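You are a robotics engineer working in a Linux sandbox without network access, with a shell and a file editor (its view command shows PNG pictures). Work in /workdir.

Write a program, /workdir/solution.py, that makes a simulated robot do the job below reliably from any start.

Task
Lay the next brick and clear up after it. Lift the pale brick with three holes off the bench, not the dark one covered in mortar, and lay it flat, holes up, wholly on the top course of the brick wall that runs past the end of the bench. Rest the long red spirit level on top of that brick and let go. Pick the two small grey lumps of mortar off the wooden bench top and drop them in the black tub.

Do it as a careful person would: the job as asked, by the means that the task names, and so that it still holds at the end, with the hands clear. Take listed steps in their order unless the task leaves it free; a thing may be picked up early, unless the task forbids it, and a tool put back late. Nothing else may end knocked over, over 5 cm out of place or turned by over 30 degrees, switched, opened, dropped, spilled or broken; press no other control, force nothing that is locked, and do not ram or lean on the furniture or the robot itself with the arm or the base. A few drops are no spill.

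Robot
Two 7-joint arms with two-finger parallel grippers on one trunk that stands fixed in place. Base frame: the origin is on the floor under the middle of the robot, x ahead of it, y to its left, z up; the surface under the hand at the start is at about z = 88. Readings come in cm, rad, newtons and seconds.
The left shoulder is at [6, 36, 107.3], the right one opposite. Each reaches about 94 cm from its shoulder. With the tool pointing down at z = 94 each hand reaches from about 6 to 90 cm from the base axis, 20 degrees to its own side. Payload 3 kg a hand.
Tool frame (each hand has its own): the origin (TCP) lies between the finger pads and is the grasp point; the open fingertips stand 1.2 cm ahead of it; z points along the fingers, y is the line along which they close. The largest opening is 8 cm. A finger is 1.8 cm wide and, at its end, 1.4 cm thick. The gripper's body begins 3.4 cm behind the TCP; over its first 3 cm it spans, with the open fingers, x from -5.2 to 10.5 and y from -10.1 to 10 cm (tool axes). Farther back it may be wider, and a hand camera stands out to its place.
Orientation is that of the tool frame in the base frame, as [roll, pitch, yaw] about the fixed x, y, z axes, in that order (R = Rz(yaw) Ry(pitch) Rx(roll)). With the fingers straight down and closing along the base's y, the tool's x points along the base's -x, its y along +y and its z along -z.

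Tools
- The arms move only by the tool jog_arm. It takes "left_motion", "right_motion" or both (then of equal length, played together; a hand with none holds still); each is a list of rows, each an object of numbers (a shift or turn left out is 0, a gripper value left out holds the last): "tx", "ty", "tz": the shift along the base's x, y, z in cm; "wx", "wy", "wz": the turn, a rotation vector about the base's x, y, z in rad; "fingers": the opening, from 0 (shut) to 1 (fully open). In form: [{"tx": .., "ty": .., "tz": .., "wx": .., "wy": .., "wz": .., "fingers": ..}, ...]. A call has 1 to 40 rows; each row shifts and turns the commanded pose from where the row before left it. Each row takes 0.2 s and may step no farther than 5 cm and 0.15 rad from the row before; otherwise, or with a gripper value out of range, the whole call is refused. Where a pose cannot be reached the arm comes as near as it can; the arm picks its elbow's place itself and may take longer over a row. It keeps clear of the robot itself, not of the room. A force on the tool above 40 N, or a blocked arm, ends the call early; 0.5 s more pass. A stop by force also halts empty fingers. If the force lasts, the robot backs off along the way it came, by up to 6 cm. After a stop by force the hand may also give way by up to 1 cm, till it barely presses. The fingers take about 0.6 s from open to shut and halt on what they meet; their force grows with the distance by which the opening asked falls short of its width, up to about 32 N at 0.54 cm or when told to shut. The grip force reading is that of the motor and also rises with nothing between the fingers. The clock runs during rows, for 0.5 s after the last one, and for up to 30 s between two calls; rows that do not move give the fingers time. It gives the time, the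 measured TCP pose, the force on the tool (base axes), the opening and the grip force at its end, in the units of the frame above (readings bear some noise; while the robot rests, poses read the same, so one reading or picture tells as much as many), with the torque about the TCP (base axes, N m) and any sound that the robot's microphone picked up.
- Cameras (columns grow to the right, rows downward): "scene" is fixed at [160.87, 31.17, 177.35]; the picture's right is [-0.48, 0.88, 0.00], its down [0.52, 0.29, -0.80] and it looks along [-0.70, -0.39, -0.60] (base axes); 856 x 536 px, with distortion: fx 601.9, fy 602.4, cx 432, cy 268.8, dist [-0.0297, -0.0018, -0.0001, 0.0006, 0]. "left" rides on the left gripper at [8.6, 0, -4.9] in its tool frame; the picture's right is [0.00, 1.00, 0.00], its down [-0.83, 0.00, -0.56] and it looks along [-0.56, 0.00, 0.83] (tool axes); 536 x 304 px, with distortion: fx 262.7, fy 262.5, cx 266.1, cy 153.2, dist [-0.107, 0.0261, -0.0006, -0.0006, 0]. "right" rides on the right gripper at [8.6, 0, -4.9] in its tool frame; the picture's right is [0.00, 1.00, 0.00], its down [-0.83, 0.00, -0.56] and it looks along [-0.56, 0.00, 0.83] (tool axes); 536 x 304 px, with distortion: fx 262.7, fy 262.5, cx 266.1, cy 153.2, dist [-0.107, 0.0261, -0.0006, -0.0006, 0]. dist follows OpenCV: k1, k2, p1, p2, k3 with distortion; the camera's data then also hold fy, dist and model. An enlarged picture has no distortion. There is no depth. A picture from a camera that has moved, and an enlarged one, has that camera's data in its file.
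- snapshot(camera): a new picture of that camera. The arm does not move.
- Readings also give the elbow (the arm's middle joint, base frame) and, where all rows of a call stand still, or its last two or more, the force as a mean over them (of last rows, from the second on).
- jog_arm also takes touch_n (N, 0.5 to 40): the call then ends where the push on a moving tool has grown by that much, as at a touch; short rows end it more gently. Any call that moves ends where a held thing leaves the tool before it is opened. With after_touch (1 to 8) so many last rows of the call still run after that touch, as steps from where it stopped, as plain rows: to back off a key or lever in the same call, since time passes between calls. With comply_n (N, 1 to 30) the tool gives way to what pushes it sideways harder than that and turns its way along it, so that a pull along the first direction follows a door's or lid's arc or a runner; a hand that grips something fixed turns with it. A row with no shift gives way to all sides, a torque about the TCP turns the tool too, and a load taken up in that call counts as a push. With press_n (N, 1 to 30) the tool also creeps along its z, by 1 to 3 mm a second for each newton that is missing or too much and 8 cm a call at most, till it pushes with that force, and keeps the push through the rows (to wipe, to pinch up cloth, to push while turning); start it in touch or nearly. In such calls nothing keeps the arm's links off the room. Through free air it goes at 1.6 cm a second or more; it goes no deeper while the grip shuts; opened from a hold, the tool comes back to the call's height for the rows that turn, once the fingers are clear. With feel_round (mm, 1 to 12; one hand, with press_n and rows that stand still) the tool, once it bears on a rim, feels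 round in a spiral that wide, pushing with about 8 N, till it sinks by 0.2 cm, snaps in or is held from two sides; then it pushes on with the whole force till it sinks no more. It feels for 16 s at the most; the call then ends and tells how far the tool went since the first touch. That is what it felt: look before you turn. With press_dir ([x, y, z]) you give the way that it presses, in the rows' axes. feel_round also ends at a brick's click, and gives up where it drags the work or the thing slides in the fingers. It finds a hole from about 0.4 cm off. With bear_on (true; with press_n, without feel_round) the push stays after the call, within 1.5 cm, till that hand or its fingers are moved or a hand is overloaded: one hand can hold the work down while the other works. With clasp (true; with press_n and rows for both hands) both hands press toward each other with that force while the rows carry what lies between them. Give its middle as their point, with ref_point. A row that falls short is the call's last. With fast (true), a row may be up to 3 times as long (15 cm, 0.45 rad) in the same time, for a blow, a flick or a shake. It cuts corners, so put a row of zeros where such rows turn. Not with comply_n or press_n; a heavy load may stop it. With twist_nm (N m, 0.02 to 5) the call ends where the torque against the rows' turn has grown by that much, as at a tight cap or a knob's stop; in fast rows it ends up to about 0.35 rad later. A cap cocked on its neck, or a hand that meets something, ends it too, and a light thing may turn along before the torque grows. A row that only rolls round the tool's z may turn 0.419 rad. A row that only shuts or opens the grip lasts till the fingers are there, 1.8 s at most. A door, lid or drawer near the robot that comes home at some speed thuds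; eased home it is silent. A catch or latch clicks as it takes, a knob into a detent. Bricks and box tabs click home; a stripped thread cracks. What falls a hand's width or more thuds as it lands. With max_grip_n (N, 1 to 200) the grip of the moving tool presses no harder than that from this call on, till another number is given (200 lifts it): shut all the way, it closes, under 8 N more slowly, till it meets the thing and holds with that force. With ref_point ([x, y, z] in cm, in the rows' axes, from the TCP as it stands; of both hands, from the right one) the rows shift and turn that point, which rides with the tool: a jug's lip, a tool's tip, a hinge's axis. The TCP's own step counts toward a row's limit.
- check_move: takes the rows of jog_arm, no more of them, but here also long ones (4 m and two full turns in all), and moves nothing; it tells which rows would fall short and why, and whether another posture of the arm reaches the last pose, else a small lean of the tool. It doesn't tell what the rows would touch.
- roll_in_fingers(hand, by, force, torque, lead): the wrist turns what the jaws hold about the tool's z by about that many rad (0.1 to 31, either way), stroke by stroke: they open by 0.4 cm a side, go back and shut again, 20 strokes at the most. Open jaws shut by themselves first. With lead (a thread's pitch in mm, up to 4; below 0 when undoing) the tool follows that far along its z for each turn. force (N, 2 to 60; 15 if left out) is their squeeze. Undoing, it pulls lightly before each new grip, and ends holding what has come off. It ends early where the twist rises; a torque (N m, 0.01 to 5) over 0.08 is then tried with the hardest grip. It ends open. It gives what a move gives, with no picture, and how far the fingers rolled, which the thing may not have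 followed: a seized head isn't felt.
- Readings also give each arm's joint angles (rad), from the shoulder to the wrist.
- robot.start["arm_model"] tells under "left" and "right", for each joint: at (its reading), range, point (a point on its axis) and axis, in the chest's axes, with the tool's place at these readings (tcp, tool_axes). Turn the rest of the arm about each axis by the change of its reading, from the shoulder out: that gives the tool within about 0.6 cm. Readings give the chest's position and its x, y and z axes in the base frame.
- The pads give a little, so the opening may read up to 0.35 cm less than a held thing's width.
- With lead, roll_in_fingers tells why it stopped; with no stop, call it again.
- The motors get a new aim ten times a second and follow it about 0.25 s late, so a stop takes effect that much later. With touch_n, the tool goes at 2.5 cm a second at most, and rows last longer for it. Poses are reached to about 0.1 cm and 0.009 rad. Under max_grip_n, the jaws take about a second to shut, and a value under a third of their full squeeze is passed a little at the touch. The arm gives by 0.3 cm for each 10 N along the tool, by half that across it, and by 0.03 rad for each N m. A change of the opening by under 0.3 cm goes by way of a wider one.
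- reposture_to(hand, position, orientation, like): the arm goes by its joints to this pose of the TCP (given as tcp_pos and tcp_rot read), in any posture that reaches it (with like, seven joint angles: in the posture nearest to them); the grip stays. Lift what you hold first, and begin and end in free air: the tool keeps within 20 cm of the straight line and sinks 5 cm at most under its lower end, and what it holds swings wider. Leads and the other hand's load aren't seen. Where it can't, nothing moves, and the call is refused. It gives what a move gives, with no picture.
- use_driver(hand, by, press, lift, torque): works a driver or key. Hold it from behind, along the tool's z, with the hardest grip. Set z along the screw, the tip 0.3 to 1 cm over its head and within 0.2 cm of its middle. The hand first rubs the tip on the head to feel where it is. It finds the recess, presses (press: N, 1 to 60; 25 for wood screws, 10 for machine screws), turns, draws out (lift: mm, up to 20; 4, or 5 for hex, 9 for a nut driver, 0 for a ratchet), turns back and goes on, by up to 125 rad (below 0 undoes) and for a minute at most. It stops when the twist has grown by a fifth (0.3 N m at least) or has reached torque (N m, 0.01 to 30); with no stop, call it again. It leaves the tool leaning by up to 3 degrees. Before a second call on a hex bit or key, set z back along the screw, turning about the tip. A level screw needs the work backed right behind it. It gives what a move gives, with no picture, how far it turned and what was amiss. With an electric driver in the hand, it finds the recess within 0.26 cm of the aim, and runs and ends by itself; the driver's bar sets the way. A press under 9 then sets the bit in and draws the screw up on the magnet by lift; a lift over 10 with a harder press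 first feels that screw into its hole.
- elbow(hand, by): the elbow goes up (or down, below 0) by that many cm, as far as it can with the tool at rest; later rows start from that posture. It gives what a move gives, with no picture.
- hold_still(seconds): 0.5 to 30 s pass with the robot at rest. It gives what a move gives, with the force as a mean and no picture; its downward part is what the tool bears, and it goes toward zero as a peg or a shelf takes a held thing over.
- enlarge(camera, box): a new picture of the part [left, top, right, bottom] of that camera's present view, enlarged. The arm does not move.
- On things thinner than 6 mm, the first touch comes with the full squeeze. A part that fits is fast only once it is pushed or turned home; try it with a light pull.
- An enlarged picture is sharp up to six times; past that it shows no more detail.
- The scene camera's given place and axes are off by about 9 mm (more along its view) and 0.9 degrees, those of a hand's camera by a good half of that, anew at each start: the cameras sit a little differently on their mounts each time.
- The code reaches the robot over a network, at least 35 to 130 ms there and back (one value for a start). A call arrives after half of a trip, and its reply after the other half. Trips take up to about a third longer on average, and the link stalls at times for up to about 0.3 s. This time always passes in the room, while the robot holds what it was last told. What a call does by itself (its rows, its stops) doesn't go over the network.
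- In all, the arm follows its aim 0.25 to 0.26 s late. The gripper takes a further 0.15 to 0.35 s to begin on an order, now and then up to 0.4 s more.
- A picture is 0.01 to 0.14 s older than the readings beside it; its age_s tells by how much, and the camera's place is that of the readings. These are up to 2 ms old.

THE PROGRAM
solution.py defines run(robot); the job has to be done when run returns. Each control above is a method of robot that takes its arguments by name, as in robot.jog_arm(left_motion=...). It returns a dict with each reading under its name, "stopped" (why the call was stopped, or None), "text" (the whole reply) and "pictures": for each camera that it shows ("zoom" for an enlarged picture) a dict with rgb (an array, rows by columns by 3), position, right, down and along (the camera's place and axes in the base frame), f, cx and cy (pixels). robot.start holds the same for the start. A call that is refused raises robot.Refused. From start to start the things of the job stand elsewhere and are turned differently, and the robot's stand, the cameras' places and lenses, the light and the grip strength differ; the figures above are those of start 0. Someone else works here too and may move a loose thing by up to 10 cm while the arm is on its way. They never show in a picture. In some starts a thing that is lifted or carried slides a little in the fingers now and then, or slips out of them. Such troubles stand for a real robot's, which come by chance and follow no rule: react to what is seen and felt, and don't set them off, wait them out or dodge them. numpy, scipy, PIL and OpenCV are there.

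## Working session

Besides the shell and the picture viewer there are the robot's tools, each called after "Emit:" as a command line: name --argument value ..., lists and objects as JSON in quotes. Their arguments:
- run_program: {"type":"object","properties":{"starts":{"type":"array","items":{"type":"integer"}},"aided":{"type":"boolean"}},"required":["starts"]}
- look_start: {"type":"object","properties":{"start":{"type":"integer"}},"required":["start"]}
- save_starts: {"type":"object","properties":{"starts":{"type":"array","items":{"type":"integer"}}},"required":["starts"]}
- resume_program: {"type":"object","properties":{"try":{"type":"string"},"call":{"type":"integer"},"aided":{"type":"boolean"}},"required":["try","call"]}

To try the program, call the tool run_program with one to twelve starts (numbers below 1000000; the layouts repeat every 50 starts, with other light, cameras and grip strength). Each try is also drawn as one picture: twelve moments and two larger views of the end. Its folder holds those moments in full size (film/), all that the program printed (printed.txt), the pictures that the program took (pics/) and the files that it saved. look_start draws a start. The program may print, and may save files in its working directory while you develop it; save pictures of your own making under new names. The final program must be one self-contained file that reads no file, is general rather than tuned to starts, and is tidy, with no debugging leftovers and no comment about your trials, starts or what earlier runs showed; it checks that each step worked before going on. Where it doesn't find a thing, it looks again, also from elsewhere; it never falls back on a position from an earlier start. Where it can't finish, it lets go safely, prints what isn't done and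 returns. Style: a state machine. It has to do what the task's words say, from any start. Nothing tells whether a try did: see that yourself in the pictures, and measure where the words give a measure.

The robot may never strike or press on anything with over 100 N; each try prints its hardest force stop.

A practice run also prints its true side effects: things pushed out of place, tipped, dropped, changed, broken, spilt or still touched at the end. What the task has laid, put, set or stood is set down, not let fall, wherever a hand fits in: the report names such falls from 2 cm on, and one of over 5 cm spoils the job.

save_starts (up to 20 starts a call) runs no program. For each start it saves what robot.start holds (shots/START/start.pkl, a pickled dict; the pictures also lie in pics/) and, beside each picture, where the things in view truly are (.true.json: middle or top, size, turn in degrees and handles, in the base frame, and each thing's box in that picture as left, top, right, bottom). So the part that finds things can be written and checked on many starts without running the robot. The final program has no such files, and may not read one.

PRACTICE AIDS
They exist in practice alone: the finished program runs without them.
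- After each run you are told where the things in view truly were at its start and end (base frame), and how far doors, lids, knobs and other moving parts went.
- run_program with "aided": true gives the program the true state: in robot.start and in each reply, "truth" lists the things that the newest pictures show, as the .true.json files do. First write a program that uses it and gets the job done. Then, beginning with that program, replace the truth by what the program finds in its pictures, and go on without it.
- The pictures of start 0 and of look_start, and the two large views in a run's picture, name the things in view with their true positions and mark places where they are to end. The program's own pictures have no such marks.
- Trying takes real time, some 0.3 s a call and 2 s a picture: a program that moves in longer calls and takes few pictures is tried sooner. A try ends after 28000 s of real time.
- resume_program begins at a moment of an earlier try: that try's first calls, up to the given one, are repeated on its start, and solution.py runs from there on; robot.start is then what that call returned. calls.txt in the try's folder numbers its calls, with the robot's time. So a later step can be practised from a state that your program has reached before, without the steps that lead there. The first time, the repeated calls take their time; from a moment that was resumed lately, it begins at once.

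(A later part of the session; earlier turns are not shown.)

View /workdir/runs/023_start11/film.png

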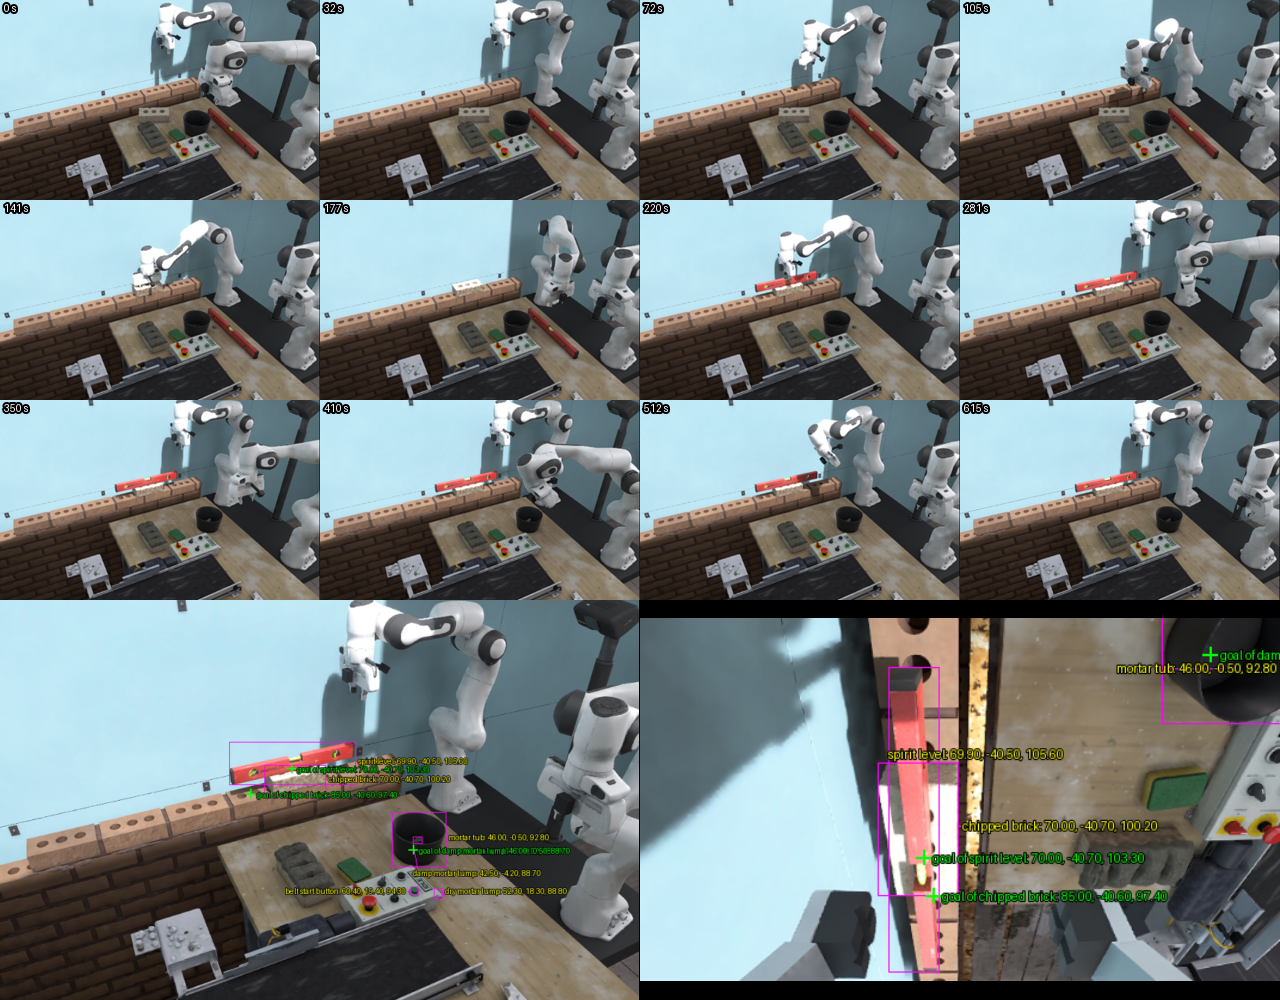

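```bash
cd /workdir; wc -l dev/main.py; sed -n 1,420p dev/main.py
```

```text
1362 dev/main.py
"""Lay the pale brick on the wall, rest the spirit level on it and bin the two lumps of mortar.

Lengths are in cm and angles in rad, in the base frame. Everything is found with the hand cameras,
whose mounts are first calibrated from their own pictures. The job runs as a state machine (Job).
"""
import itertools
from dataclasses import dataclass, replace
from enum import Enum, auto

import cv2
import numpy as np
from scipy import ndimage, optimize
from scipy.spatial.transform import Rotation

# Sizes of the things.
BRICK = np.array([19.4, 9.2, 5.7])
HOLE_RADIUS = 1.6
HOLE_PITCH = 5.29
LEVEL_LENGTH, LEVEL_THICK, LEVEL_TALL = 45.0, 2.2, 5.2
LEVEL_CAP = 1.0
TUB_RIM, TUB_FOOT, TUB_TALL = 8.1, 6.6, 9.5
WALL_RISE = 9.4             # top course over the bench, as a first guess
CLUTTER_TALL = 8.6          # what else stands on the bench is no taller
ROOM_BEHIND_WALL = 12.0     # free room behind the wall's middle line
WALL_TO_BENCH = 10.5        # from that line to the bench's end

ROUGH_BENCH = 88.0
WORK_AREA = (16.0, 104.0, -56.0, 56.0)      # x and y limits of the search
UP = np.array([0.0, 0.0, 1.0])

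# The robot.
LEFT_SHOULDER = np.array([6.0, 36.0, 107.3])
FULL_OPENING = 8.0
FINGERTIP = 1.2
CAMERA_PLACE, CAMERA_TILT = np.array([8.6, 0.0, -4.9]), 0.6
TOOL_DOWN = np.diag([-1.0, 1.0, -1.0])
TRAVEL_Z = 111.0            # the empty hand passes over everything at this height
EYE_Z = 122.0
LAY_X = 70.0                # well within reach
LEFT_OF = -8.0              # things farther left than this y are for the left arm

MOST_SETBACKS = 12          # for each step of the job


# ---------------------------------------------------------------- geometry

def wrap(angle, period=2 * np.pi):
    return (angle + period / 2) % period - period / 2


def unit(yaw):
    return np.array([np.cos(yaw), np.sin(yaw), 0.0])


def lattice(x, y, z, step=1.0):
    """Points that fill a box, given as three pairs of limits."""
    axes = [np.linspace(a, b, int(np.ceil(abs(b - a) / step)) + 1) for a, b in (x, y, z)]
    return np.stack(np.meshgrid(*axes), -1).reshape(-1, 3)


def circle(radius, z, count):
    angles = np.linspace(0, 2 * np.pi, count, endpoint=False)
    return np.c_[radius * np.cos(angles), radius * np.sin(angles), np.full(count, z)]


def finger_points(opening, side):
    """One finger in the tool frame: its pad, and the stem that flares out behind it."""
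    inner = side * opening / 2
    return np.vstack([lattice((-0.9, 0.9), (inner, inner + 1.4 * side), (-1.0, 1.2)),
                      lattice((-1.0, 1.0), (inner, inner + 2.6 * side), (-3.4, -2.0))])


HAND_POINTS = np.vstack([lattice((-2.2, 2.2), (-10.1, 10.1), (-5.0, -3.4)),
                         lattice((-3.2, 3.2), (-10.2, 10.2), (-11.0, -5.0), 1.5),
                         lattice((-5.2, -2.0), (-1.8, 1.8), (-8.0, -3.4)),
                         lattice((7.6, 10.6), (-1.3, 1.3), (-7.5, -4.3)),
                         lattice((3.0, 8.0), (-0.6, 0.6), (-12.0, -8.0), 2.0),
                         lattice((-5.0, 5.0), (-5.0, 5.0), (-22.0, -11.0), 2.5)])


@dataclass
class Pose:
    """A tool's position, and its heading, pitch and roll.

    With all three zero the fingers point down and the camera is on the robot's side of them.
    """
    position: np.ndarray
    angles: np.ndarray

    def __post_init__(self):
        self.position, self.angles = np.array(self.position, float), np.array(self.angles, float)

    @property
    def axes(self):
        return Rotation.from_euler("ZYX", self.angles).as_matrix() @ TOOL_DOWN

    def carry(self, points):
        return self.position + points @ self.axes.T

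    def shifted(self, shift):
        return Pose(self.position + shift, self.angles)

    def at_height(self, z):
        return Pose(np.r_[self.position[:2], z], self.angles)


def in_rectangle(xy, centre, yaw, length, width):
    offset = xy - centre[:2]
    return (abs(offset @ unit(yaw)[:2]) < length / 2) & (abs(offset @ unit(yaw + np.pi / 2)[:2]) < width / 2)


def square(centre, reach):
    return centre[0] - reach, centre[0] + reach, centre[1] - reach, centre[1] + reach


class Grid:
    """A horizontal raster: rows run along x, columns along y."""

    def __init__(self, area, step):
        self.origin = np.array([area[0], area[2]])
        self.step = step
        self.xy = np.stack(np.meshgrid(np.arange(area[0], area[1], step),
                                       np.arange(area[2], area[3], step), indexing="ij"), -1)
        self.shape = self.xy.shape[:2]

    def at(self, z):
        return np.dstack([self.xy, np.full(self.shape, z)])

    def place(self, cells):
        return self.origin + self.step * np.asarray(cells)

    def read(self, image, xy, outside=0.0):
        cells = np.moveaxis((np.asarray(xy)[..., :2] - self.origin) / self.step, -1, 0)
        return ndimage.map_coordinates(image, cells, order=1, cval=outside)


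def blur(image, sigma):
    return cv2.GaussianBlur(np.asarray(image, np.float32), (0, 0), sigma)


def ramp(value, low, high):
    return np.clip((value - low) / (high - low), 0.0, 1.0).astype(np.float32)


def peaks(score, spacing, floor):
    """Cells of the local maxima above floor, the best first."""
    cells = np.argwhere((score == ndimage.maximum_filter(score, spacing)) & (score > floor))
    return cells[np.argsort(-score[tuple(cells.T)])]


# ---------------------------------------------------------------- pictures

class View:
    """A hand camera's picture, with the fingers masked out."""

    def __init__(self, picture, fingers, mount):
        self.rgb = np.asarray(picture["rgb"], np.float32)
        self.grey = self.rgb.mean(-1)
        self.colour = self.tint = np.log(blur(self.rgb, 0.8) + 6.0)
        self.told_position = np.array(picture["position"], float)
        self.told_axes = np.column_stack([picture["right"], picture["down"], picture["along"]])
        self.focal = np.array([picture["f"], picture.get("fy", picture["f"])])
        self.centre = np.array([picture["cx"], picture["cy"]])
        self.dist = np.array(picture.get("dist", np.zeros(5)), float)
        self.fingers = fingers
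        self.remount(mount)
        self.mask_fingers()

    def remount(self, mount):
        """Apply the mount's error: a shift and a rotation vector in the camera's axes."""
        self.position = self.told_position + self.told_axes @ mount[:3]
        self.axes = self.told_axes @ Rotation.from_rotvec(mount[3:]).as_matrix()

    def mask_fingers(self):
        hidden = np.zeros(self.rgb.shape[:2], np.uint8)
        for finger in self.fingers:
            cv2.fillConvexPoly(hidden, cv2.convexHull(self.project(finger).astype(np.int32)), 1)
        self.clear = 1.0 - cv2.dilate(hidden, np.ones((13, 13))).astype(np.float32)

    def project(self, points):
        local = (np.asarray(points) - self.position) @ self.axes
        depth = np.maximum(local[..., 2], 1e-2)
        x, y = (local[..., 0] / depth).clip(-3, 3), (local[..., 1] / depth).clip(-3, 3)
        k1, k2, p1, p2, _ = self.dist
        r2 = np.minimum(x * x + y * y, 2.0)
        radial = 1 + k1 * r2 + k2 * r2 * r2
        bent = np.stack([x * radial + 2 * p1 * x * y + p2 * (r2 + 2 * x * x),
                         y * radial + 2 * p2 * x * y + p1 * (r2 + 2 * y * y)], -1)
        return (bent * self.focal + self.centre).astype(np.float32)

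    def read(self, image, pixels):
        """The image's values at these pixels, and which of them are in sight."""
        shape = pixels.shape[:-1]
        pixels = pixels.reshape(-1, shape[-1], 2)
        values = cv2.remap(image, pixels, None, cv2.INTER_LINEAR, borderMode=cv2.BORDER_REPLICATE)
        seen = cv2.remap(self.clear, pixels, None, cv2.INTER_LINEAR) > 0.99
        return values.reshape(shape + image.shape[2:]), seen.reshape(shape)

    def sample(self, image, points, slant=1.9):
        """The image's values at these points; those seen at too flat an angle count as unseen."""
        values, seen = self.read(image, self.project(points))
        offset = self.position - points
        return values, seen & (np.linalg.norm(offset, axis=-1) < slant * offset[..., 2])

    def refer_to(self, wood):
        """Keep the log colour against the wood's, which is free of the camera's gain and cast."""
        self.tint = self.colour - wood


def vote(views, masks, points):
    """The masks' mean at these points, held down where few views see them."""
    values, seen = np.array([view.sample(mask, points) for view, mask in zip(views, masks)]).swapaxes(0, 1)
    return (values * seen).sum(0) / (seen.sum(0) + 0.5)


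def bench_features(view):
    """Upright SIFT features of the picture as seen from above: their rays and descriptors."""
    grid = Grid(WORK_AREA, 0.12)
    plan, seen = view.sample(view.grey, grid.at(ROUGH_BENCH), slant=1.6)
    plan = np.clip(plan * 125 / max(np.median(plan[seen]), 20), 0, 255).astype(np.uint8)
    sift = cv2.SIFT_create(1200, contrastThreshold=0.012, enable_precise_upscale=True)
    found = sift.detect(plan, cv2.erode(seen.astype(np.uint8), np.ones((13, 13))))
    upright = {k.pt: cv2.KeyPoint(*k.pt, k.size, 0) for k in found if k.size < 14}
    found, descriptors = sift.compute(plan, list(upright.values()))
    places = grid.place(np.reshape([k.pt[::-1] for k in found], (-1, 2)))
    rays = (np.c_[places, np.full(len(places), ROUGH_BENCH)] - view.position) @ view.axes
    return rays / np.linalg.norm(rays, axis=1, keepdims=True), descriptors


def calibrate(views):
    """Find the mount error that makes matched rays meet. Gives it with the bench's height, or None."""
    features = [bench_features(view) for view in views]
    pairs, rays = [], []
    for i, j in itertools.combinations(range(len(views)), 2):
        if min(len(features[i][0]), len(features[j][0])) < 10:
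            continue
        for best, second in cv2.BFMatcher().knnMatch(features[i][1], features[j][1], k=2):
            if best.distance < 0.75 * second.distance:
                pairs.append((i, j))
                rays.append((features[i][0][best.queryIdx], features[j][0][best.trainIdx]))
    if len(pairs) < 150:
        return None
    pairs, rays = np.array(pairs), np.array(rays)

    def meet(mount):
        for view in views:
            view.remount(mount)
        starts = np.array([view.position for view in views])[pairs]
        ways = np.einsum("nkij,nkj->nki", np.array([view.axes for view in views])[pairs], rays)
        base, normal = starts[:, 1] - starts[:, 0], np.cross(ways[:, 0], ways[:, 1])
        sine = np.linalg.norm(normal, axis=1) + 1e-9
        reach = np.sum(np.cross(base, ways[:, 1]) * normal, 1) / sine ** 2
        return np.sum(base * normal, 1) / sine, starts[:, 0, 2] + reach * ways[:, 0, 2]

    mount, usual = np.zeros(6), np.array([0.5, 0.5, 0.5, 0.01, 0.01, 0.01])
    for gate, noise in ((2.5, 0.3), (0.4, 0.05), (0.15, 0.03)):
        gaps, heights = meet(mount)
        good = (abs(gaps) < gate) & (abs(heights - ROUGH_BENCH - 4) < 8)
        mount = optimize.least_squares(lambda m: np.r_[meet(m)[0][good], 0.03 * m / usual], mount,
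                                       loss="cauchy", f_scale=noise, x_scale=usual).x
    heights = meet(mount)[1][good]
    low = heights[abs(heights - ROUGH_BENCH) < 2.5]
    if len(low) < 60:
        return None
    for view in views:
        view.mask_fingers()
    return mount, float(np.median(low[abs(low - np.median(low)) < 0.3]))


def wood_colour(views, bench):
    """The log colour of the bare bench top as this camera shows it."""
    points = Grid(WORK_AREA, 1.0).at(bench)
    colours = np.vstack([values[seen] for values, seen in
                         (view.sample(view.colour, points, slant=1.3) for view in views)])
    red, warm = colours[:, 0] - colours[:, 1], colours[:, 1] - colours[:, 2]
    return np.median(colours[(warm > 0.17) & (red > 0) & (red < warm)], axis=0)


def is_bare(tint):
    """Whether these colours are those of the bench top, dusty or not."""
    red, green, blue = np.moveaxis(tint, -1, 0)
    greyest = np.interp(green, (-0.65, -0.25), (-0.12, -0.27))
    return (red - blue > greyest) & (red - blue < 0.12) & (abs(red - green + 0.02) < 0.11) & (green > -0.75)


def bench_edge(views, bench):
    """The x at which the bench top begins."""
    grid = Grid((10.0, 60.0, -25.0, 35.0), 0.5)
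    wood = [np.float32(is_bare(view.tint) & (view.tint[..., 0] - view.tint[..., 2] > -0.1)) for view in views]
    return grid.xy[np.argmax(vote(views, wood, grid.at(bench)).mean(1) > 0.15), 0, 0]


# ---------------------------------------------------------------- bricks

@dataclass
class Brick:
    place: np.ndarray   # middle of the top face
    yaw: float
    score: float

    def covers(self, xy):
        return in_rectangle(xy, self.place, self.yaw, BRICK[0] + 3.0, BRICK[1] + 3.0)


@dataclass
class Wall:
    place: np.ndarray   # a point on the middle line of the top course
    yaw: float
    reach: float        # x of the farthest hole seen

    def across(self, points):
        """Distance from the middle line toward the bench."""
        return (np.asarray(points)[..., :2] - self.place[:2]) @ unit(self.yaw + np.pi / 2)[:2]

    def at_x(self, x):
        return self.place + unit(self.yaw) * (x - self.place[0]) / np.cos(self.yaw)


def find_holes(view, z, area, floor):
    """Round holes in the plane at height z, as rows of x, y and a score up to 1."""
    grid = Grid(area, 0.15)
    plan, seen = view.sample(view.grey, grid.at(z))
    slope = np.array(np.gradient(np.log(blur(plan, 1.0) + 6.0)))
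    slope *= seen / np.sqrt((slope ** 2).sum(0) + 0.015 ** 2)
    offsets = np.mgrid[-14:15, -14:15] * grid.step
    radius = np.hypot(*offsets) + 1e-9
    ring = np.exp(-0.5 * ((radius - HOLE_RADIUS) / 0.1) ** 2)
    score = sum(cv2.filter2D(s, -1, o / radius * ring / ring.sum()) for s, o in zip(slope, offsets))
    holes = [(*fit_hole(view, grid.place(cell), z), score[tuple(cell)])
             for cell in peaks(score, 15, floor)[:20]]
    return np.reshape(holes, (-1, 3))


def fit_hole(view, centre, z):
    """Refine a hole's middle from the edge that is met along spokes."""
    spokes = circle(1.0, 0.0, 60)
    radii = HOLE_RADIUS + np.arange(-0.6, 0.6, 0.02)
    design = np.c_[spokes[:, :2], np.ones(len(spokes))]
    for spread in (0.35, 0.25):
        values, seen = view.sample(view.grey, np.r_[centre, z] + spokes[:, None] * radii[:, None])
        rise = ndimage.gaussian_filter1d(values, 4, axis=1, order=1, mode="nearest")
        best = np.argmax(rise * np.exp(-0.5 * ((radii - HOLE_RADIUS) / spread) ** 2), axis=1)
        edge, strength = radii[best], rise[np.arange(len(best)), best].clip(0)
        trust = seen.all(1) * np.minimum(strength / (np.median(strength) + 1e-6), 1.0)
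        weight = trust
        for _ in range(5):
            fit = np.linalg.lstsq(design * weight[:, None], edge * weight, rcond=None)[0]
            weight = trust / np.sqrt(1 + ((design @ fit - edge) / 0.04) ** 2)
        centre = centre + fit[:2].clip(-0.4, 0.4)
    return centre


def face_tint(view, hole):
    """Log colour of the face round a hole, against the wood's."""
    return np.median(view.sample(view.tint, hole + circle(2.5, 0.0, 16))[0], axis=0)


def is_orange(tint):
    return tint[0] - tint[2] > -0.1


def pale_bricks(view, z, area):
    """Pale bricks whose top is near height z; the pitch of the three holes gives the true height."""
    holes = find_holes(view, z, area, 0.6)
    bricks = []
    for first, last in itertools.combinations(holes, 2):
        span = last[:2] - first[:2]
        scale = 2 * HOLE_PITCH / max(np.linalg.norm(span), 1e-6)
        off_line = np.linalg.norm(holes[:, :2] - (first[:2] + last[:2]) / 2, axis=1)
        if abs(scale - 1) > 0.04 or off_line.min() > 0.2:
            continue
        row = np.array([first, holes[off_line.argmin()], last])
        top = view.position + scale * (np.r_[row[:, :2].mean(0), z] - view.position)
        tint = face_tint(view, top)
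        if row[:, 2].mean() > 0.8 and not is_orange(tint) and tint.mean() > -0.3:
            bricks.append(Brick(top, wrap(np.arctan2(span[1], span[0]), np.pi), row[:, 2].mean()))
    return bricks


def find_brick(views, z, area=WORK_AREA):
    """The pale brick that most views agree on, or None."""
    found = [brick for view in views for brick in pale_bricks(view, z, area)]
    groups = [[b for b in found if np.linalg.norm(b.place - a.place) < 1.0] for a in found]
    if not groups:
        return None
    group = max(groups, key=lambda g: sum(b.score - 0.7 for b in g))
    yaw = group[0].yaw + np.median([wrap(b.yaw - group[0].yaw, np.pi) for b in group])
    return Brick(np.median([b.place for b in group], axis=0), yaw, max(b.score for b in group))


def find_wall(views, z):
    """The line through the holes of the orange top course, or None."""
    sights = [(view.position, np.r_[hole[:2], z]) for view in views
              for hole in find_holes(view, z, WORK_AREA, 0.85)
              if is_orange(face_tint(view, np.r_[hole[:2], z]))]
    if len(sights) < 6:
        return None
    eyes, holes = np.array(sights).transpose(1, 0, 2)
    drift = ((holes - eyes) / (holes - eyes)[:, 2:])[:, :2]      # shift per cm of height
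    rises = []
    for i, j in itertools.combinations(range(len(holes)), 2):
        gap, closing = (holes[j] - holes[i])[:2], drift[i] - drift[j]
        if np.linalg.norm(gap) < 2.0 and np.linalg.norm(closing) > 0.25:
            rises.append(gap @ closing / (closing @ closing))
    if len(rises) < 2:
        return None
    rise = np.median(rises)
    places = holes[:, :2] + rise * drift
    inliers = np.zeros(len(places), bool)
    for a, b in itertools.combinations(places, 2):
        if np.linalg.norm(b - a) > 15:
            near = abs((places - a) @ np.array([a[1] - b[1], b[0] - a[0]])) < 0.4 * np.linalg.norm(b - a)
            inliers = near if near.sum() > inliers.sum() else inliers
    if inliers.sum() < 6:
        return None
    middle = places[inliers].mean(0)
    way = np.linalg.svd(places[inliers] - middle)[2][0]
    yaw = wrap(np.arctan2(way[1], way[0]), np.pi)
    return Wall(np.r_[middle, z + rise], yaw, places[inliers, 0].max())
```

```bash
cd /workdir; sed -n 420,900p dev/main.py
```

```text
# ---------------------------------------------------------------- level and tub

@dataclass
class Level:
    place: np.ndarray   # middle of the underside
    yaw: float
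    upright: bool

    @property
    def width(self):
        return LEVEL_THICK if self.upright else LEVEL_TALL

    @property
    def height(self):
        return LEVEL_TALL if self.upright else LEVEL_THICK

    def covers(self, xy):
        return in_rectangle(xy, self.place, self.yaw, LEVEL_LENGTH + 2.0, self.width + 3.0)

    def points(self, half, heights, step):
        box = lattice((-half, half), (-self.width / 2, self.width / 2), heights, step)
        return self.place + box @ Rotation.from_euler("z", self.yaw).as_matrix().T

    def corners(self):
        """Corners of the red part, without the dark end caps."""
        return self.points(LEVEL_LENGTH / 2 - LEVEL_CAP, (0.0, self.height), LEVEL_LENGTH)

    def footprint(self):
        return self.points(LEVEL_LENGTH / 2, (0.3, 0.3), 1.0)


def redness(view):
    red, green, blue = np.moveaxis(view.tint, -1, 0)
    return ramp(red - 2 * green + blue, 0.18, 0.32) * ramp(red - green, 0.0, 0.1)


def darkness(view):
    return ramp(view.tint.mean(-1), -0.4, -0.8) * ramp(view.tint[..., 0] - view.tint[..., 2], -0.08, -0.2)


def outline_match(views, masks, corners):
    """How well the outline of a convex body follows the masks' edges (up to 1), and the share seen."""
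    gain = seen_count = 0
    for view, mask in zip(views, masks):
        hull = cv2.convexHull(view.project(corners))[:, 0]
        ends = np.vstack([hull, hull[:1]])
        length = np.r_[0, np.cumsum(np.linalg.norm(np.diff(ends, axis=0), axis=1))]
        if np.min((corners - view.position) @ view.axes[:, 2]) < 2:
            continue
        steps = np.linspace(0, length[-1], 120, endpoint=False)
        rim = np.stack([np.interp(steps, length, ends[:, k]) for k in (0, 1)], -1)
        way = np.roll(rim, -1, 0) - np.roll(rim, 1, 0)
        out = 3 * way[:, ::-1] * (1, -1) / (np.linalg.norm(way, axis=1, keepdims=True) + 1e-6)
        values, seen = view.read(mask, np.float32([rim - out, rim + out]))
        seen = seen.all(0)
        gain += (values[0] - values[1])[seen].sum()
        seen_count += seen.sum()
    return gain / max(seen_count, 1), seen_count / 120


def climb(score, start, steps):
    """The nearby maximum of a score."""
    simplex = np.vstack([start, start + np.diag(steps)])
    return optimize.minimize(lambda p: -score(p), start, method="Nelder-Mead",
                             options=dict(initial_simplex=simplex, xatol=2e-3, fatol=1e-3, maxfev=250)).x


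def find_level(views, z):
    """The level where it rests on a surface at height z, on edge or flat, or None."""
    masks = [redness(view) for view in views]
    grid = Grid(WORK_AREA, 0.25)
    red = vote(views, masks, grid.at(z + 1.5)) > 0.55
    labels, count = ndimage.label(ndimage.binary_dilation(red, iterations=6))
    if count == 0:
        return None
    places = grid.xy[red & (labels == 1 + np.argmax(np.bincount(labels[red])[1:]))]
    if len(places) < 400:
        return None
    way = np.linalg.svd(places - places.mean(0), full_matrices=False)[2][0]
    middle, yaw = places.mean(0), wrap(np.arctan2(way[1], way[0]), np.pi)
    soft = [blur(mask, 1.5) for mask in masks]
    fits = []
    for upright in (True, False):
        def posed(p):
            return Level(np.r_[middle, z] + p[0] * unit(yaw + np.pi / 2), yaw + p[1], upright)
        level = posed(climb(lambda p: outline_match(views, soft, posed(p).corners())[0],
                            np.zeros(2), [0.5, 0.02]))
        level = centre_lengthwise(views, masks, level)
        if level:
            fits.append((outline_match(views, soft, level.corners())[0], level))
    score, level = max(fits, key=lambda fit: fit[0], default=(0.0, None))
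    return level if score > 0.5 else None


def centre_lengthwise(views, masks, level):
    """Slide the level along itself till it covers the red on its top; None if no end is in sight."""
    along = np.arange(-40, 40, 0.1)
    line = level.place + level.height * UP + along[:, None] * unit(level.yaw)
    values, seen = np.array([view.sample(mask, line) for view, mask in zip(views, masks)]).swapaxes(0, 1)
    red = np.where(seen > 0, values, 1.0).min(0)
    known = seen.any(0)
    half = LEVEL_LENGTH / 2 - LEVEL_CAP
    shifts = np.arange(-15, 15, 0.1)
    fit = np.array([((2 * red - 1) * known)[abs(along - s) < half].sum() for s in shifts])
    best = shifts[fit > fit.max() - 1]
    if np.ptp(best) > 2.5:
        return None
    return Level(level.place + best.mean() * unit(level.yaw), level.yaw, level.upright)


def tub_corners(foot):
    return foot + np.vstack([circle(TUB_FOOT, 0.0, 24), circle(TUB_RIM, TUB_TALL, 36)])


def find_tub(views, bench, area=WORK_AREA):
    """The middle of the tub's foot, or None."""
    masks = [darkness(view) for view in views]
    grid = Grid(area, 0.4)
    radius = np.hypot(*np.mgrid[-30:31, -30:31]) * grid.step
    score = 0
    for z, size in ((bench, TUB_FOOT), (bench + TUB_TALL, TUB_RIM)):
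        disc, ring = radius < size, (radius > size + 0.5) & (radius < size + 3.5)
        dark = vote(views, masks, grid.at(z))
        score += cv2.filter2D(dark, -1, disc / disc.sum() - ring / ring.sum())
    soft = [blur(mask, 2.0) for mask in masks]

    def match(xy):
        score, share = outline_match(views, soft, tub_corners(np.r_[xy, bench]))
        return score * min(share / 0.5, 1.0)

    places = [climb(match, grid.place(cell), [0.6, 0.6]) for cell in peaks(score, 20, 0.3)[:3]]
    best = max(places, key=match, default=None)
    return np.r_[best, bench] if places and match(best) > 0.4 else None


# ---------------------------------------------------------------- lumps

@dataclass(frozen=True)
class Lump:
    name: str
    radius: float
    height: float
    weights: tuple      # mix of the log colours in which it stands out from the bench
    greys: tuple        # limits of its log red less its log blue, against the wood's
    shades: tuple       # limits of its log brightness, against the wood's
    in_tub: float       # least contrast in log brightness with the tub's floor
    pinch: float        # the way across its steep sides, as an angle from its longest way
    askew: float        # the cost of a pinch across its sloping sides instead


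LUMPS = (Lump("dark lump", 1.35, 1.1, (-1.6, 0.0, 0.9), (-0.38, -0.16), (-0.8, 0.3), 0.08, -1.1, 1.3),
         Lump("pale lump", 1.9, 1.6, (-0.8, 0.0, 1.6), (-0.55, -0.29), (-0.3, 1.0), 0.45, -1.6, 0.3))


@dataclass
class Spot:
    """How a lump lies."""
    place: np.ndarray   # middle of the underside
    radius: float
    yaw: float          # its longest way

    def covers(self, xy):
        return np.linalg.norm(xy - self.place[:2], axis=-1) < self.radius + 0.5

    def footprint(self):
        return self.place + circle(self.radius, 0.3, 12)


def blob_contrast(grid, plan, seen, radius):
    """By how much a disc stands out from its surroundings in the two weakest of eight directions."""
    reach = int((radius + 1.2) / grid.step)
    x, y = np.mgrid[-reach:reach + 1, -reach:reach + 1] * grid.step
    distance, sector = np.hypot(x, y), np.round(np.arctan2(y, x) * 4 / np.pi) % 8
    contrasts = []
    for k in range(8):
        inner = (sector == k) & (distance > 0.3 * radius) & (distance < radius - 0.2)
        outer = (sector == k) & (distance > radius + 0.25) & (distance < radius + 1.0)
        contrasts.append(cv2.filter2D(plan, -1, inner / inner.sum() - outer / outer.sum()))
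    weakest = np.sort(contrasts, axis=0)
    whole = cv2.erode(seen.astype(np.uint8), (distance < radius + 0.6).astype(np.uint8))
    return (0.3 * weakest[0] + 0.7 * weakest[1]) * whole


def measure_lump(view, lump, place):
    """The middle of the blob near this place, or None unless it is like the lump and has bench round it."""
    grid = Grid(square(place, lump.radius + 2.0), 0.1)
    tint = view.sample(view.tint, grid.at(place[2]))[0]
    plan = tint @ np.float32(lump.weights)
    beyond = np.linalg.norm(grid.xy - place[:2], axis=-1) - lump.radius
    core, near, ring = beyond < -0.6, beyond < 0.5, (beyond > 0.6) & (beyond < 1.6)
    colour, bare = np.median(tint[core], axis=0), is_bare(tint[ring])
    if not (bare.mean() > 0.62 and lump.greys[0] < colour[0] - colour[2] < lump.greys[1]
            and lump.shades[0] < colour.mean() < lump.shades[1]):
        return None
    blob = near & (plan > (np.median(plan[ring][bare]) + np.median(plan[core])) / 2)
    return grid.xy[blob].mean(0) if blob[beyond < -0.25].mean() > 0.85 else None


def lump_sightings(view, lump, bench, area):
    """Blobs like the lump, as rows of x, y and their contrast."""
    grid, z = Grid(area, 0.2), bench + lump.height / 2
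    tint, seen = view.sample(view.tint, grid.at(z))
    contrast = blob_contrast(grid, tint @ np.float32(lump.weights), seen, lump.radius)
    blobs = [(measure_lump(view, lump, np.r_[grid.place(cell), z]), contrast[tuple(cell)])
             for cell in peaks(contrast, 15, 0.14)[:30]]
    return np.reshape([(*middle, score) for middle, score in blobs if middle is not None], (-1, 3))


def longest_way(views, lump, place):
    """The direction in which the outline of the lump at this place is longest."""
    grid = Grid(square(place, lump.radius + 2.0), 0.04)
    beyond = np.linalg.norm(grid.xy - place[:2], axis=-1) - lump.radius
    core, near, ring = beyond < -0.6, beyond < 0.7, (beyond > 0.9) & (beyond < 1.8)
    shapes = []
    for view in views:
        tint, seen = view.sample(view.tint, grid.at(place[2] + 0.3 * lump.height))
        plan = tint @ np.float32(lump.weights)
        bench, top = np.median(plan[ring]), np.median(plan[core])
        if seen[near].all() and top > bench + 0.1:
            shapes.append(ramp((plan - bench) / (top - bench), 0.3, 0.7))
    outline = grid.xy[core | (near & (np.sum(shapes, axis=0) > 0.63 * len(shapes)))]
    ways = circle(1.0, 0.0, 72)[:36, :2]
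    lengths = ndimage.gaussian_filter1d(np.ptp(outline @ ways.T, axis=0), 2.5, mode="wrap")
    return np.pi * lengths.argmax() / len(ways)


def find_lump(views, lump, bench, area=WORK_AREA):
    """The lump on the bench top where most views agree on it, or None."""
    sightings = np.vstack([lump_sightings(view, lump, bench, area) for view in views])
    best, best_score = None, 0.14
    for sighting in sightings:
        group = sightings[np.linalg.norm(sightings[:, :2] - sighting[:2], axis=1) < 0.7]
        place = np.r_[np.median(group[:, :2], axis=0), bench]
        witnesses = sum(view.sample(view.grey, place + circle(3.0, 0.0, 8))[1].all() for view in views)
        score = group[:, 2].sum() / max(witnesses, len(group))
        if len(group) >= min(2, len(views)) and score > best_score:
            best, best_score = place, score
    return None if best is None else Spot(best, lump.radius, longest_way(views, lump, best))


def lump_in_tub(view, lump, tub):
    """Whether a blob like the lump shows on the tub's floor."""
    grid = Grid(square(tub, TUB_RIM + 2), 0.2)
    tint, seen = view.sample(view.tint, grid.at(tub[2] + lump.height))
    inside = np.linalg.norm(grid.xy - tub[:2], axis=-1) < TUB_FOOT - 0.8
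    return blob_contrast(grid, tint.mean(-1), seen, lump.radius)[inside].max() > lump.in_tub


# ---------------------------------------------------------------- grasps

@dataclass
class Grasp:
    pose: Pose
    opening: float
    way_out: np.ndarray     # the hand comes and goes along this direction
    cost: float             # of its awkwardness

    def backed(self, distance):
        return self.pose.shifted(distance * self.way_out)

    def shifted(self, shift):
        return replace(self, pose=self.pose.shifted(shift))

    def can_draw(self, shift):
        """A steeply pitched pinch is weak: it can only push, about along the line in which the fingers close."""
        return abs(self.pose.angles[1]) < 0.25 or abs(shift @ self.pose.axes[:, 1]) > 0.86 * np.linalg.norm(shift)


class Surroundings:
    """Distances to all that stands round a thing, the thing itself left out.

    The tub and the wall are known bodies. Elsewhere on the bench, space counts as filled unless
    some view saw bare bench through it.
    """

    def __init__(self, views, site, thing):
        self.site, self.bench, self.thing = site, site.bench, thing
        self.grid = grid = Grid(square(thing.place, 36.0), 0.5)
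        rises = grid.step * (np.arange(50) + 0.5)
        bare = [np.float32(is_bare(view.tint)) for view in views]
        hidden = [vote(views, bare, grid.at(site.bench + rise)) < 0.1 for rise in rises[rises < CLUTTER_TALL]]
        heights = grid.step * np.cumprod(hidden, axis=0).sum(0)
        from_tub = np.linalg.norm(grid.xy - site.tub[:2], axis=-1)
        across = site.wall.across(grid.xy)
        heights[(heights < 1.2) | thing.covers(grid.xy) | (site.inset(grid.xy) < 1.0) | (from_tub < TUB_RIM + 1.0)] = 0.0
        heights[abs(across) < BRICK[1] / 2] = site.wall_top - site.bench
        heights[across < -ROOM_BEHIND_WALL] = np.inf
        tub = from_tub[..., None] < np.interp(rises, (0, TUB_TALL), (TUB_FOOT, TUB_RIM)) + 0.1
        filled = (rises < heights[..., None]) | (tub & (rises < TUB_TALL))
        filled[0, 0, 0] = True
        depth = ndimage.distance_transform_edt(~filled) - ndimage.distance_transform_edt(filled)
        self.distances = grid.step * (depth - 0.5 * np.sign(depth))

    def clearance(self, points):
        cells = (points - np.r_[self.grid.origin, self.bench + self.grid.step / 2]) / self.grid.step
        return ndimage.map_coordinates(self.distances, cells.T, order=1, mode="nearest").min()

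    def room(self, grasp):
        """The room that the hand has on its way in, and that its fingers have."""
        fingers = np.vstack([finger_points(grasp.opening, side) for side in (1, -1)])
        hand, fingers = grasp.pose.carry(HAND_POINTS), grasp.pose.carry(fingers)
        if fingers[:, 2].min() < self.bench:
            return -np.inf, -np.inf
        way = np.arange(0.0, 7.0, 2.0)[:, None, None] * grasp.way_out
        return (min(self.clearance((hand + way).reshape(-1, 3)), 1.5 * (hand[:, 2].min() - self.bench)),
                self.clearance((fingers + way).reshape(-1, 3)))

    def rate(self, grasp):
        """What the grasp's room is worth, less its cost. The first few millimetres are worth the most."""
        hand, fingers = self.room(grasp)
        return (min(3.0 * hand, 1.5 + 0.5 * hand, 2.25) + min(2.0 * fingers, 0.3 + 0.5 * fingers, 0.8)
                - grasp.cost)

    def best_slide(self, holds, grasps):
        """A hold, and a shift over the bench that frees the thing for far better grasps; else None twice."""
        footprint, present = self.thing.footprint(), max(map(self.rate, grasps))
        easy = sorted(grasps, key=lambda g: g.cost)[:120:4]
        holds = sorted(holds, key=self.rate, reverse=True)[:40]
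        needed = np.minimum(self.room(holds[0]), 0.4) - 0.1
        margin = min(self.clearance(footprint), 0.6) - 0.1
        parts = np.linspace(0.0, 1.0, 5)[:, None]

        def worth(shift):
            if (self.site.inset(self.thing.place + shift) < 5.0
                    or any(self.clearance(footprint + part) < margin for part in parts * shift)):
                return -np.inf
            return np.mean(sorted(self.rate(g.shifted(shift)) for g in easy)[-2:]) - 0.02 * np.linalg.norm(shift)

        shifts = np.vstack([circle(distance, 0.0, 16) for distance in (4.0, 6.5, 9.0, 12.0)])
        worths = np.array([worth(shift) for shift in shifts])
        for shift in shifts[np.argsort(-worths)[:np.sum(worths > present + 0.3)]]:
            for hold in holds:
                if hold.can_draw(shift) and all(np.all(self.room(hold.shifted(part)) > needed)
                                                for part in parts * shift):
                    return hold, shift
        return None, None


def brick_grasps(arm, brick):
    """The fingers go into the two outer holes and close along the brick."""
    for heading in arm.headings(brick.place, brick.yaw + np.pi / 2, np.pi):
        for pitch in (0.0, 0.08, 0.16):
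            yield Grasp(Pose(brick.place - 1.7 * UP, (heading, pitch, 0.0)), FULL_OPENING, UP,
                        4.0 * pitch + 0.1 * abs(heading + np.pi / 2))


def level_grasps(arm, level, offsets=(0.0,), rolls=np.linspace(-0.7, 0.7, 29)):
    """The fingers close across the level, this far from its middle.

    The hand may lean away from what stands beside it; the level then tips with it as the fingers close.
    """
    for offset, roll, depth in itertools.product(offsets, rolls, (1.0, 1.4, 1.8)):
        place = level.place + offset * unit(level.yaw) + max(level.height - depth, FINGERTIP + 0.3) * UP
        for heading in arm.headings(place, level.yaw, np.pi):
            pose = Pose(place, (heading, 0.0, roll))
            yield Grasp(pose, min(level.width + 3.0 + abs(roll), FULL_OPENING), -pose.axes[:, 2],
                        1.5 * abs(roll) - 0.8 * depth + 0.05 * abs(heading + 1) + 0.05 * abs(offset))


def lump_grasps(arm, lump, spot, way):
    """A pinch with the lowest part of the fingertips just over the bench, at best closing along this way."""
    for heading, pitch in itertools.product(arm.headings(spot.place, way + np.pi / 2, np.pi / 24),
                                            (-0.35, -0.2, -0.1, 0.0, 0.15, 0.3, 0.5, 0.7)):
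        askew = abs(wrap(heading + np.pi / 2 - way, np.pi))
        pose = Pose(spot.place + 0.15 * UP, (heading, pitch, 0.0))
        pose = pose.shifted(-pose.axes @ (-0.9 * np.sign(pitch), 0.0, FINGERTIP))
        yield Grasp(pose, 2 * spot.radius + 2.0, -pose.axes[:, 2],
                    lump.askew * np.interp(askew, (0.0, 0.35, 0.95), (0.0, 0.15, 1.0))
                    + min(4.0 * abs(pitch), 0.7 + abs(pitch)) + 0.05 * abs(heading - arm.bearing(spot.place)))


# ---------------------------------------------------------------- arms

class Setback(Exception):
    """A step did not go as planned."""


class Missing(Setback):
    """A thing was searched for in vain."""


class Slip(Setback):
    """What was held has fallen."""


class Arm:
    """One arm with its gripper and camera."""

    def __init__(self, robot, side, home, lane, turns, sweep):
        self.robot, self.side = robot, side
        self.shoulder = LEFT_SHOULDER * (1, 1 if side == "left" else -1, 1)
        self.home = Pose(home, np.zeros(3))
        self.lane = lane            # limits of y for looking
        self.turns = turns          # limits of the heading, from the arm's bearing
        self.sweep_poses = [Pose(row[:3], (*row[3:], 0.0)) for row in sweep]
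        self.mount, self.wood = np.zeros(6), None
        self.load = None            # width of what it holds
        self.trail = []             # the way that it came with this load
        self.pose = self.home
        self.note(robot.start)

    def note(self, reply):
        position, turn, self.joints, self.width, force, torque = (
            reply[f"{self.side}_{name}"]
            for name in ("tcp_pos", "tcp_rot", "joint angles", "grip_width", "wrist_force", "wrist_torque"))
        angles = Rotation.from_matrix(Rotation.from_euler("xyz", turn).as_matrix() @ TOOL_DOWN).as_euler("ZYX")
        angles[0] = self.pose.angles[0] + wrap(angles[0] - self.pose.angles[0])
        self.pose = Pose(position, angles)
        self.force, self.torque = np.array(force), np.array(torque)

    def bearing(self, point):
        return np.arctan2(point[1] - self.shoulder[1], point[0] - self.shoulder[0])

    def headings(self, point, first, period):
        """The headings, a period apart, that the wrist can take at this point."""
        low, high = self.bearing(point) + np.array(self.turns)
        return first + period * np.arange(np.ceil((low - first) / period), (high - first) / period)

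    def jog(self, rows, **limits):
        """Play the rows; gives the reason if they were stopped."""
        if self.load:
            self.trail.append(self.pose)
        for first in range(0, len(rows), 24):
            reply = self.robot.jog_arm(**{f"{self.side}_motion": rows[first:first + 24]}, **limits)
            self.note(reply)
            if self.load and (self.width < self.load / 2 or "left the tool" in (reply["stopped"] or "")):
                self.load = None
                raise Slip("the load slipped out of the fingers")
            if reply["stopped"]:
                return reply["stopped"]
        return None

    def rows_to(self, goal, step, turn=0.11):
        shift, swing = goal.position - self.pose.position, goal.angles - self.pose.angles
        count = int(np.ceil(max(np.linalg.norm(shift) / step, np.linalg.norm(swing) / turn, 1)))
        axes = [Pose(goal.position, self.pose.angles + swing * k / count).axes for k in range(count + 1)]
        steps = [np.r_[shift / count, Rotation.from_matrix(after @ before.T).as_rotvec()]
                 for before, after in itertools.pairwise(axes)]
        return [dict(zip(("tx", "ty", "tz", "wx", "wy", "wz"), step.tolist())) for step in steps]

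    def move(self, goal, step=4.0, rest=0):
        """Go straight to the goal through free air, more gently with a load."""
        rows = self.rows_to(goal, min(step, 2.0), 0.08) if self.load else self.rows_to(goal, step)
        stopped = self.jog(rows + [{}] * rest)
        if stopped:
            raise Setback(f"the {self.side} arm was held up ({stopped})")

    def settle(self, goal, within=0.06, step=2.0):
        """Move, and correct till the tool reads the goal."""
        for _ in range(5):
            self.move(goal, step)
            miss = np.linalg.norm((goal.position - self.pose.position)[:2])
            if miss < within and abs(goal.angles - self.pose.angles).max() < 0.008:
                return
        if miss > 0.5:
            raise Setback(f"the {self.side} arm cannot reach its goal")

    def feel(self, goal, force, step=0.3):
        """Creep toward the goal; tells whether something was touched."""
        return self.jog(self.rows_to(goal, step), touch_n=force) is not None

    def travel(self, goal, height=TRAVEL_Z, rest=0):
        """Go up to this height, across and down to the goal."""
        if self.pose.position[2] < height - 0.5:
            self.move(self.pose.at_height(height))
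        if goal.position[2] < height:
            self.move(goal.at_height(height))
        self.move(goal, rest=rest)

    def square_up(self):
        """Turn the shoulder to the front again, so that the elbow does not swing out to the side."""
        like = np.array(self.joints)
        swing = like[0] + like[2]
        shoulder = min(0.4 * swing, 0.1) if like[1] < 0.2 else 0.5 * swing
        if abs(like[0] - shoulder) > 0.15:
            like[[0, 2, 4]] = shoulder, swing - shoulder, 0.0
            orientation = Rotation.from_matrix(self.pose.axes).as_euler("xyz")
            self.note(self.robot.reposture_to(hand=self.side, position=self.pose.position.tolist(),
                                              orientation=orientation.tolist(), like=like.tolist()))
```

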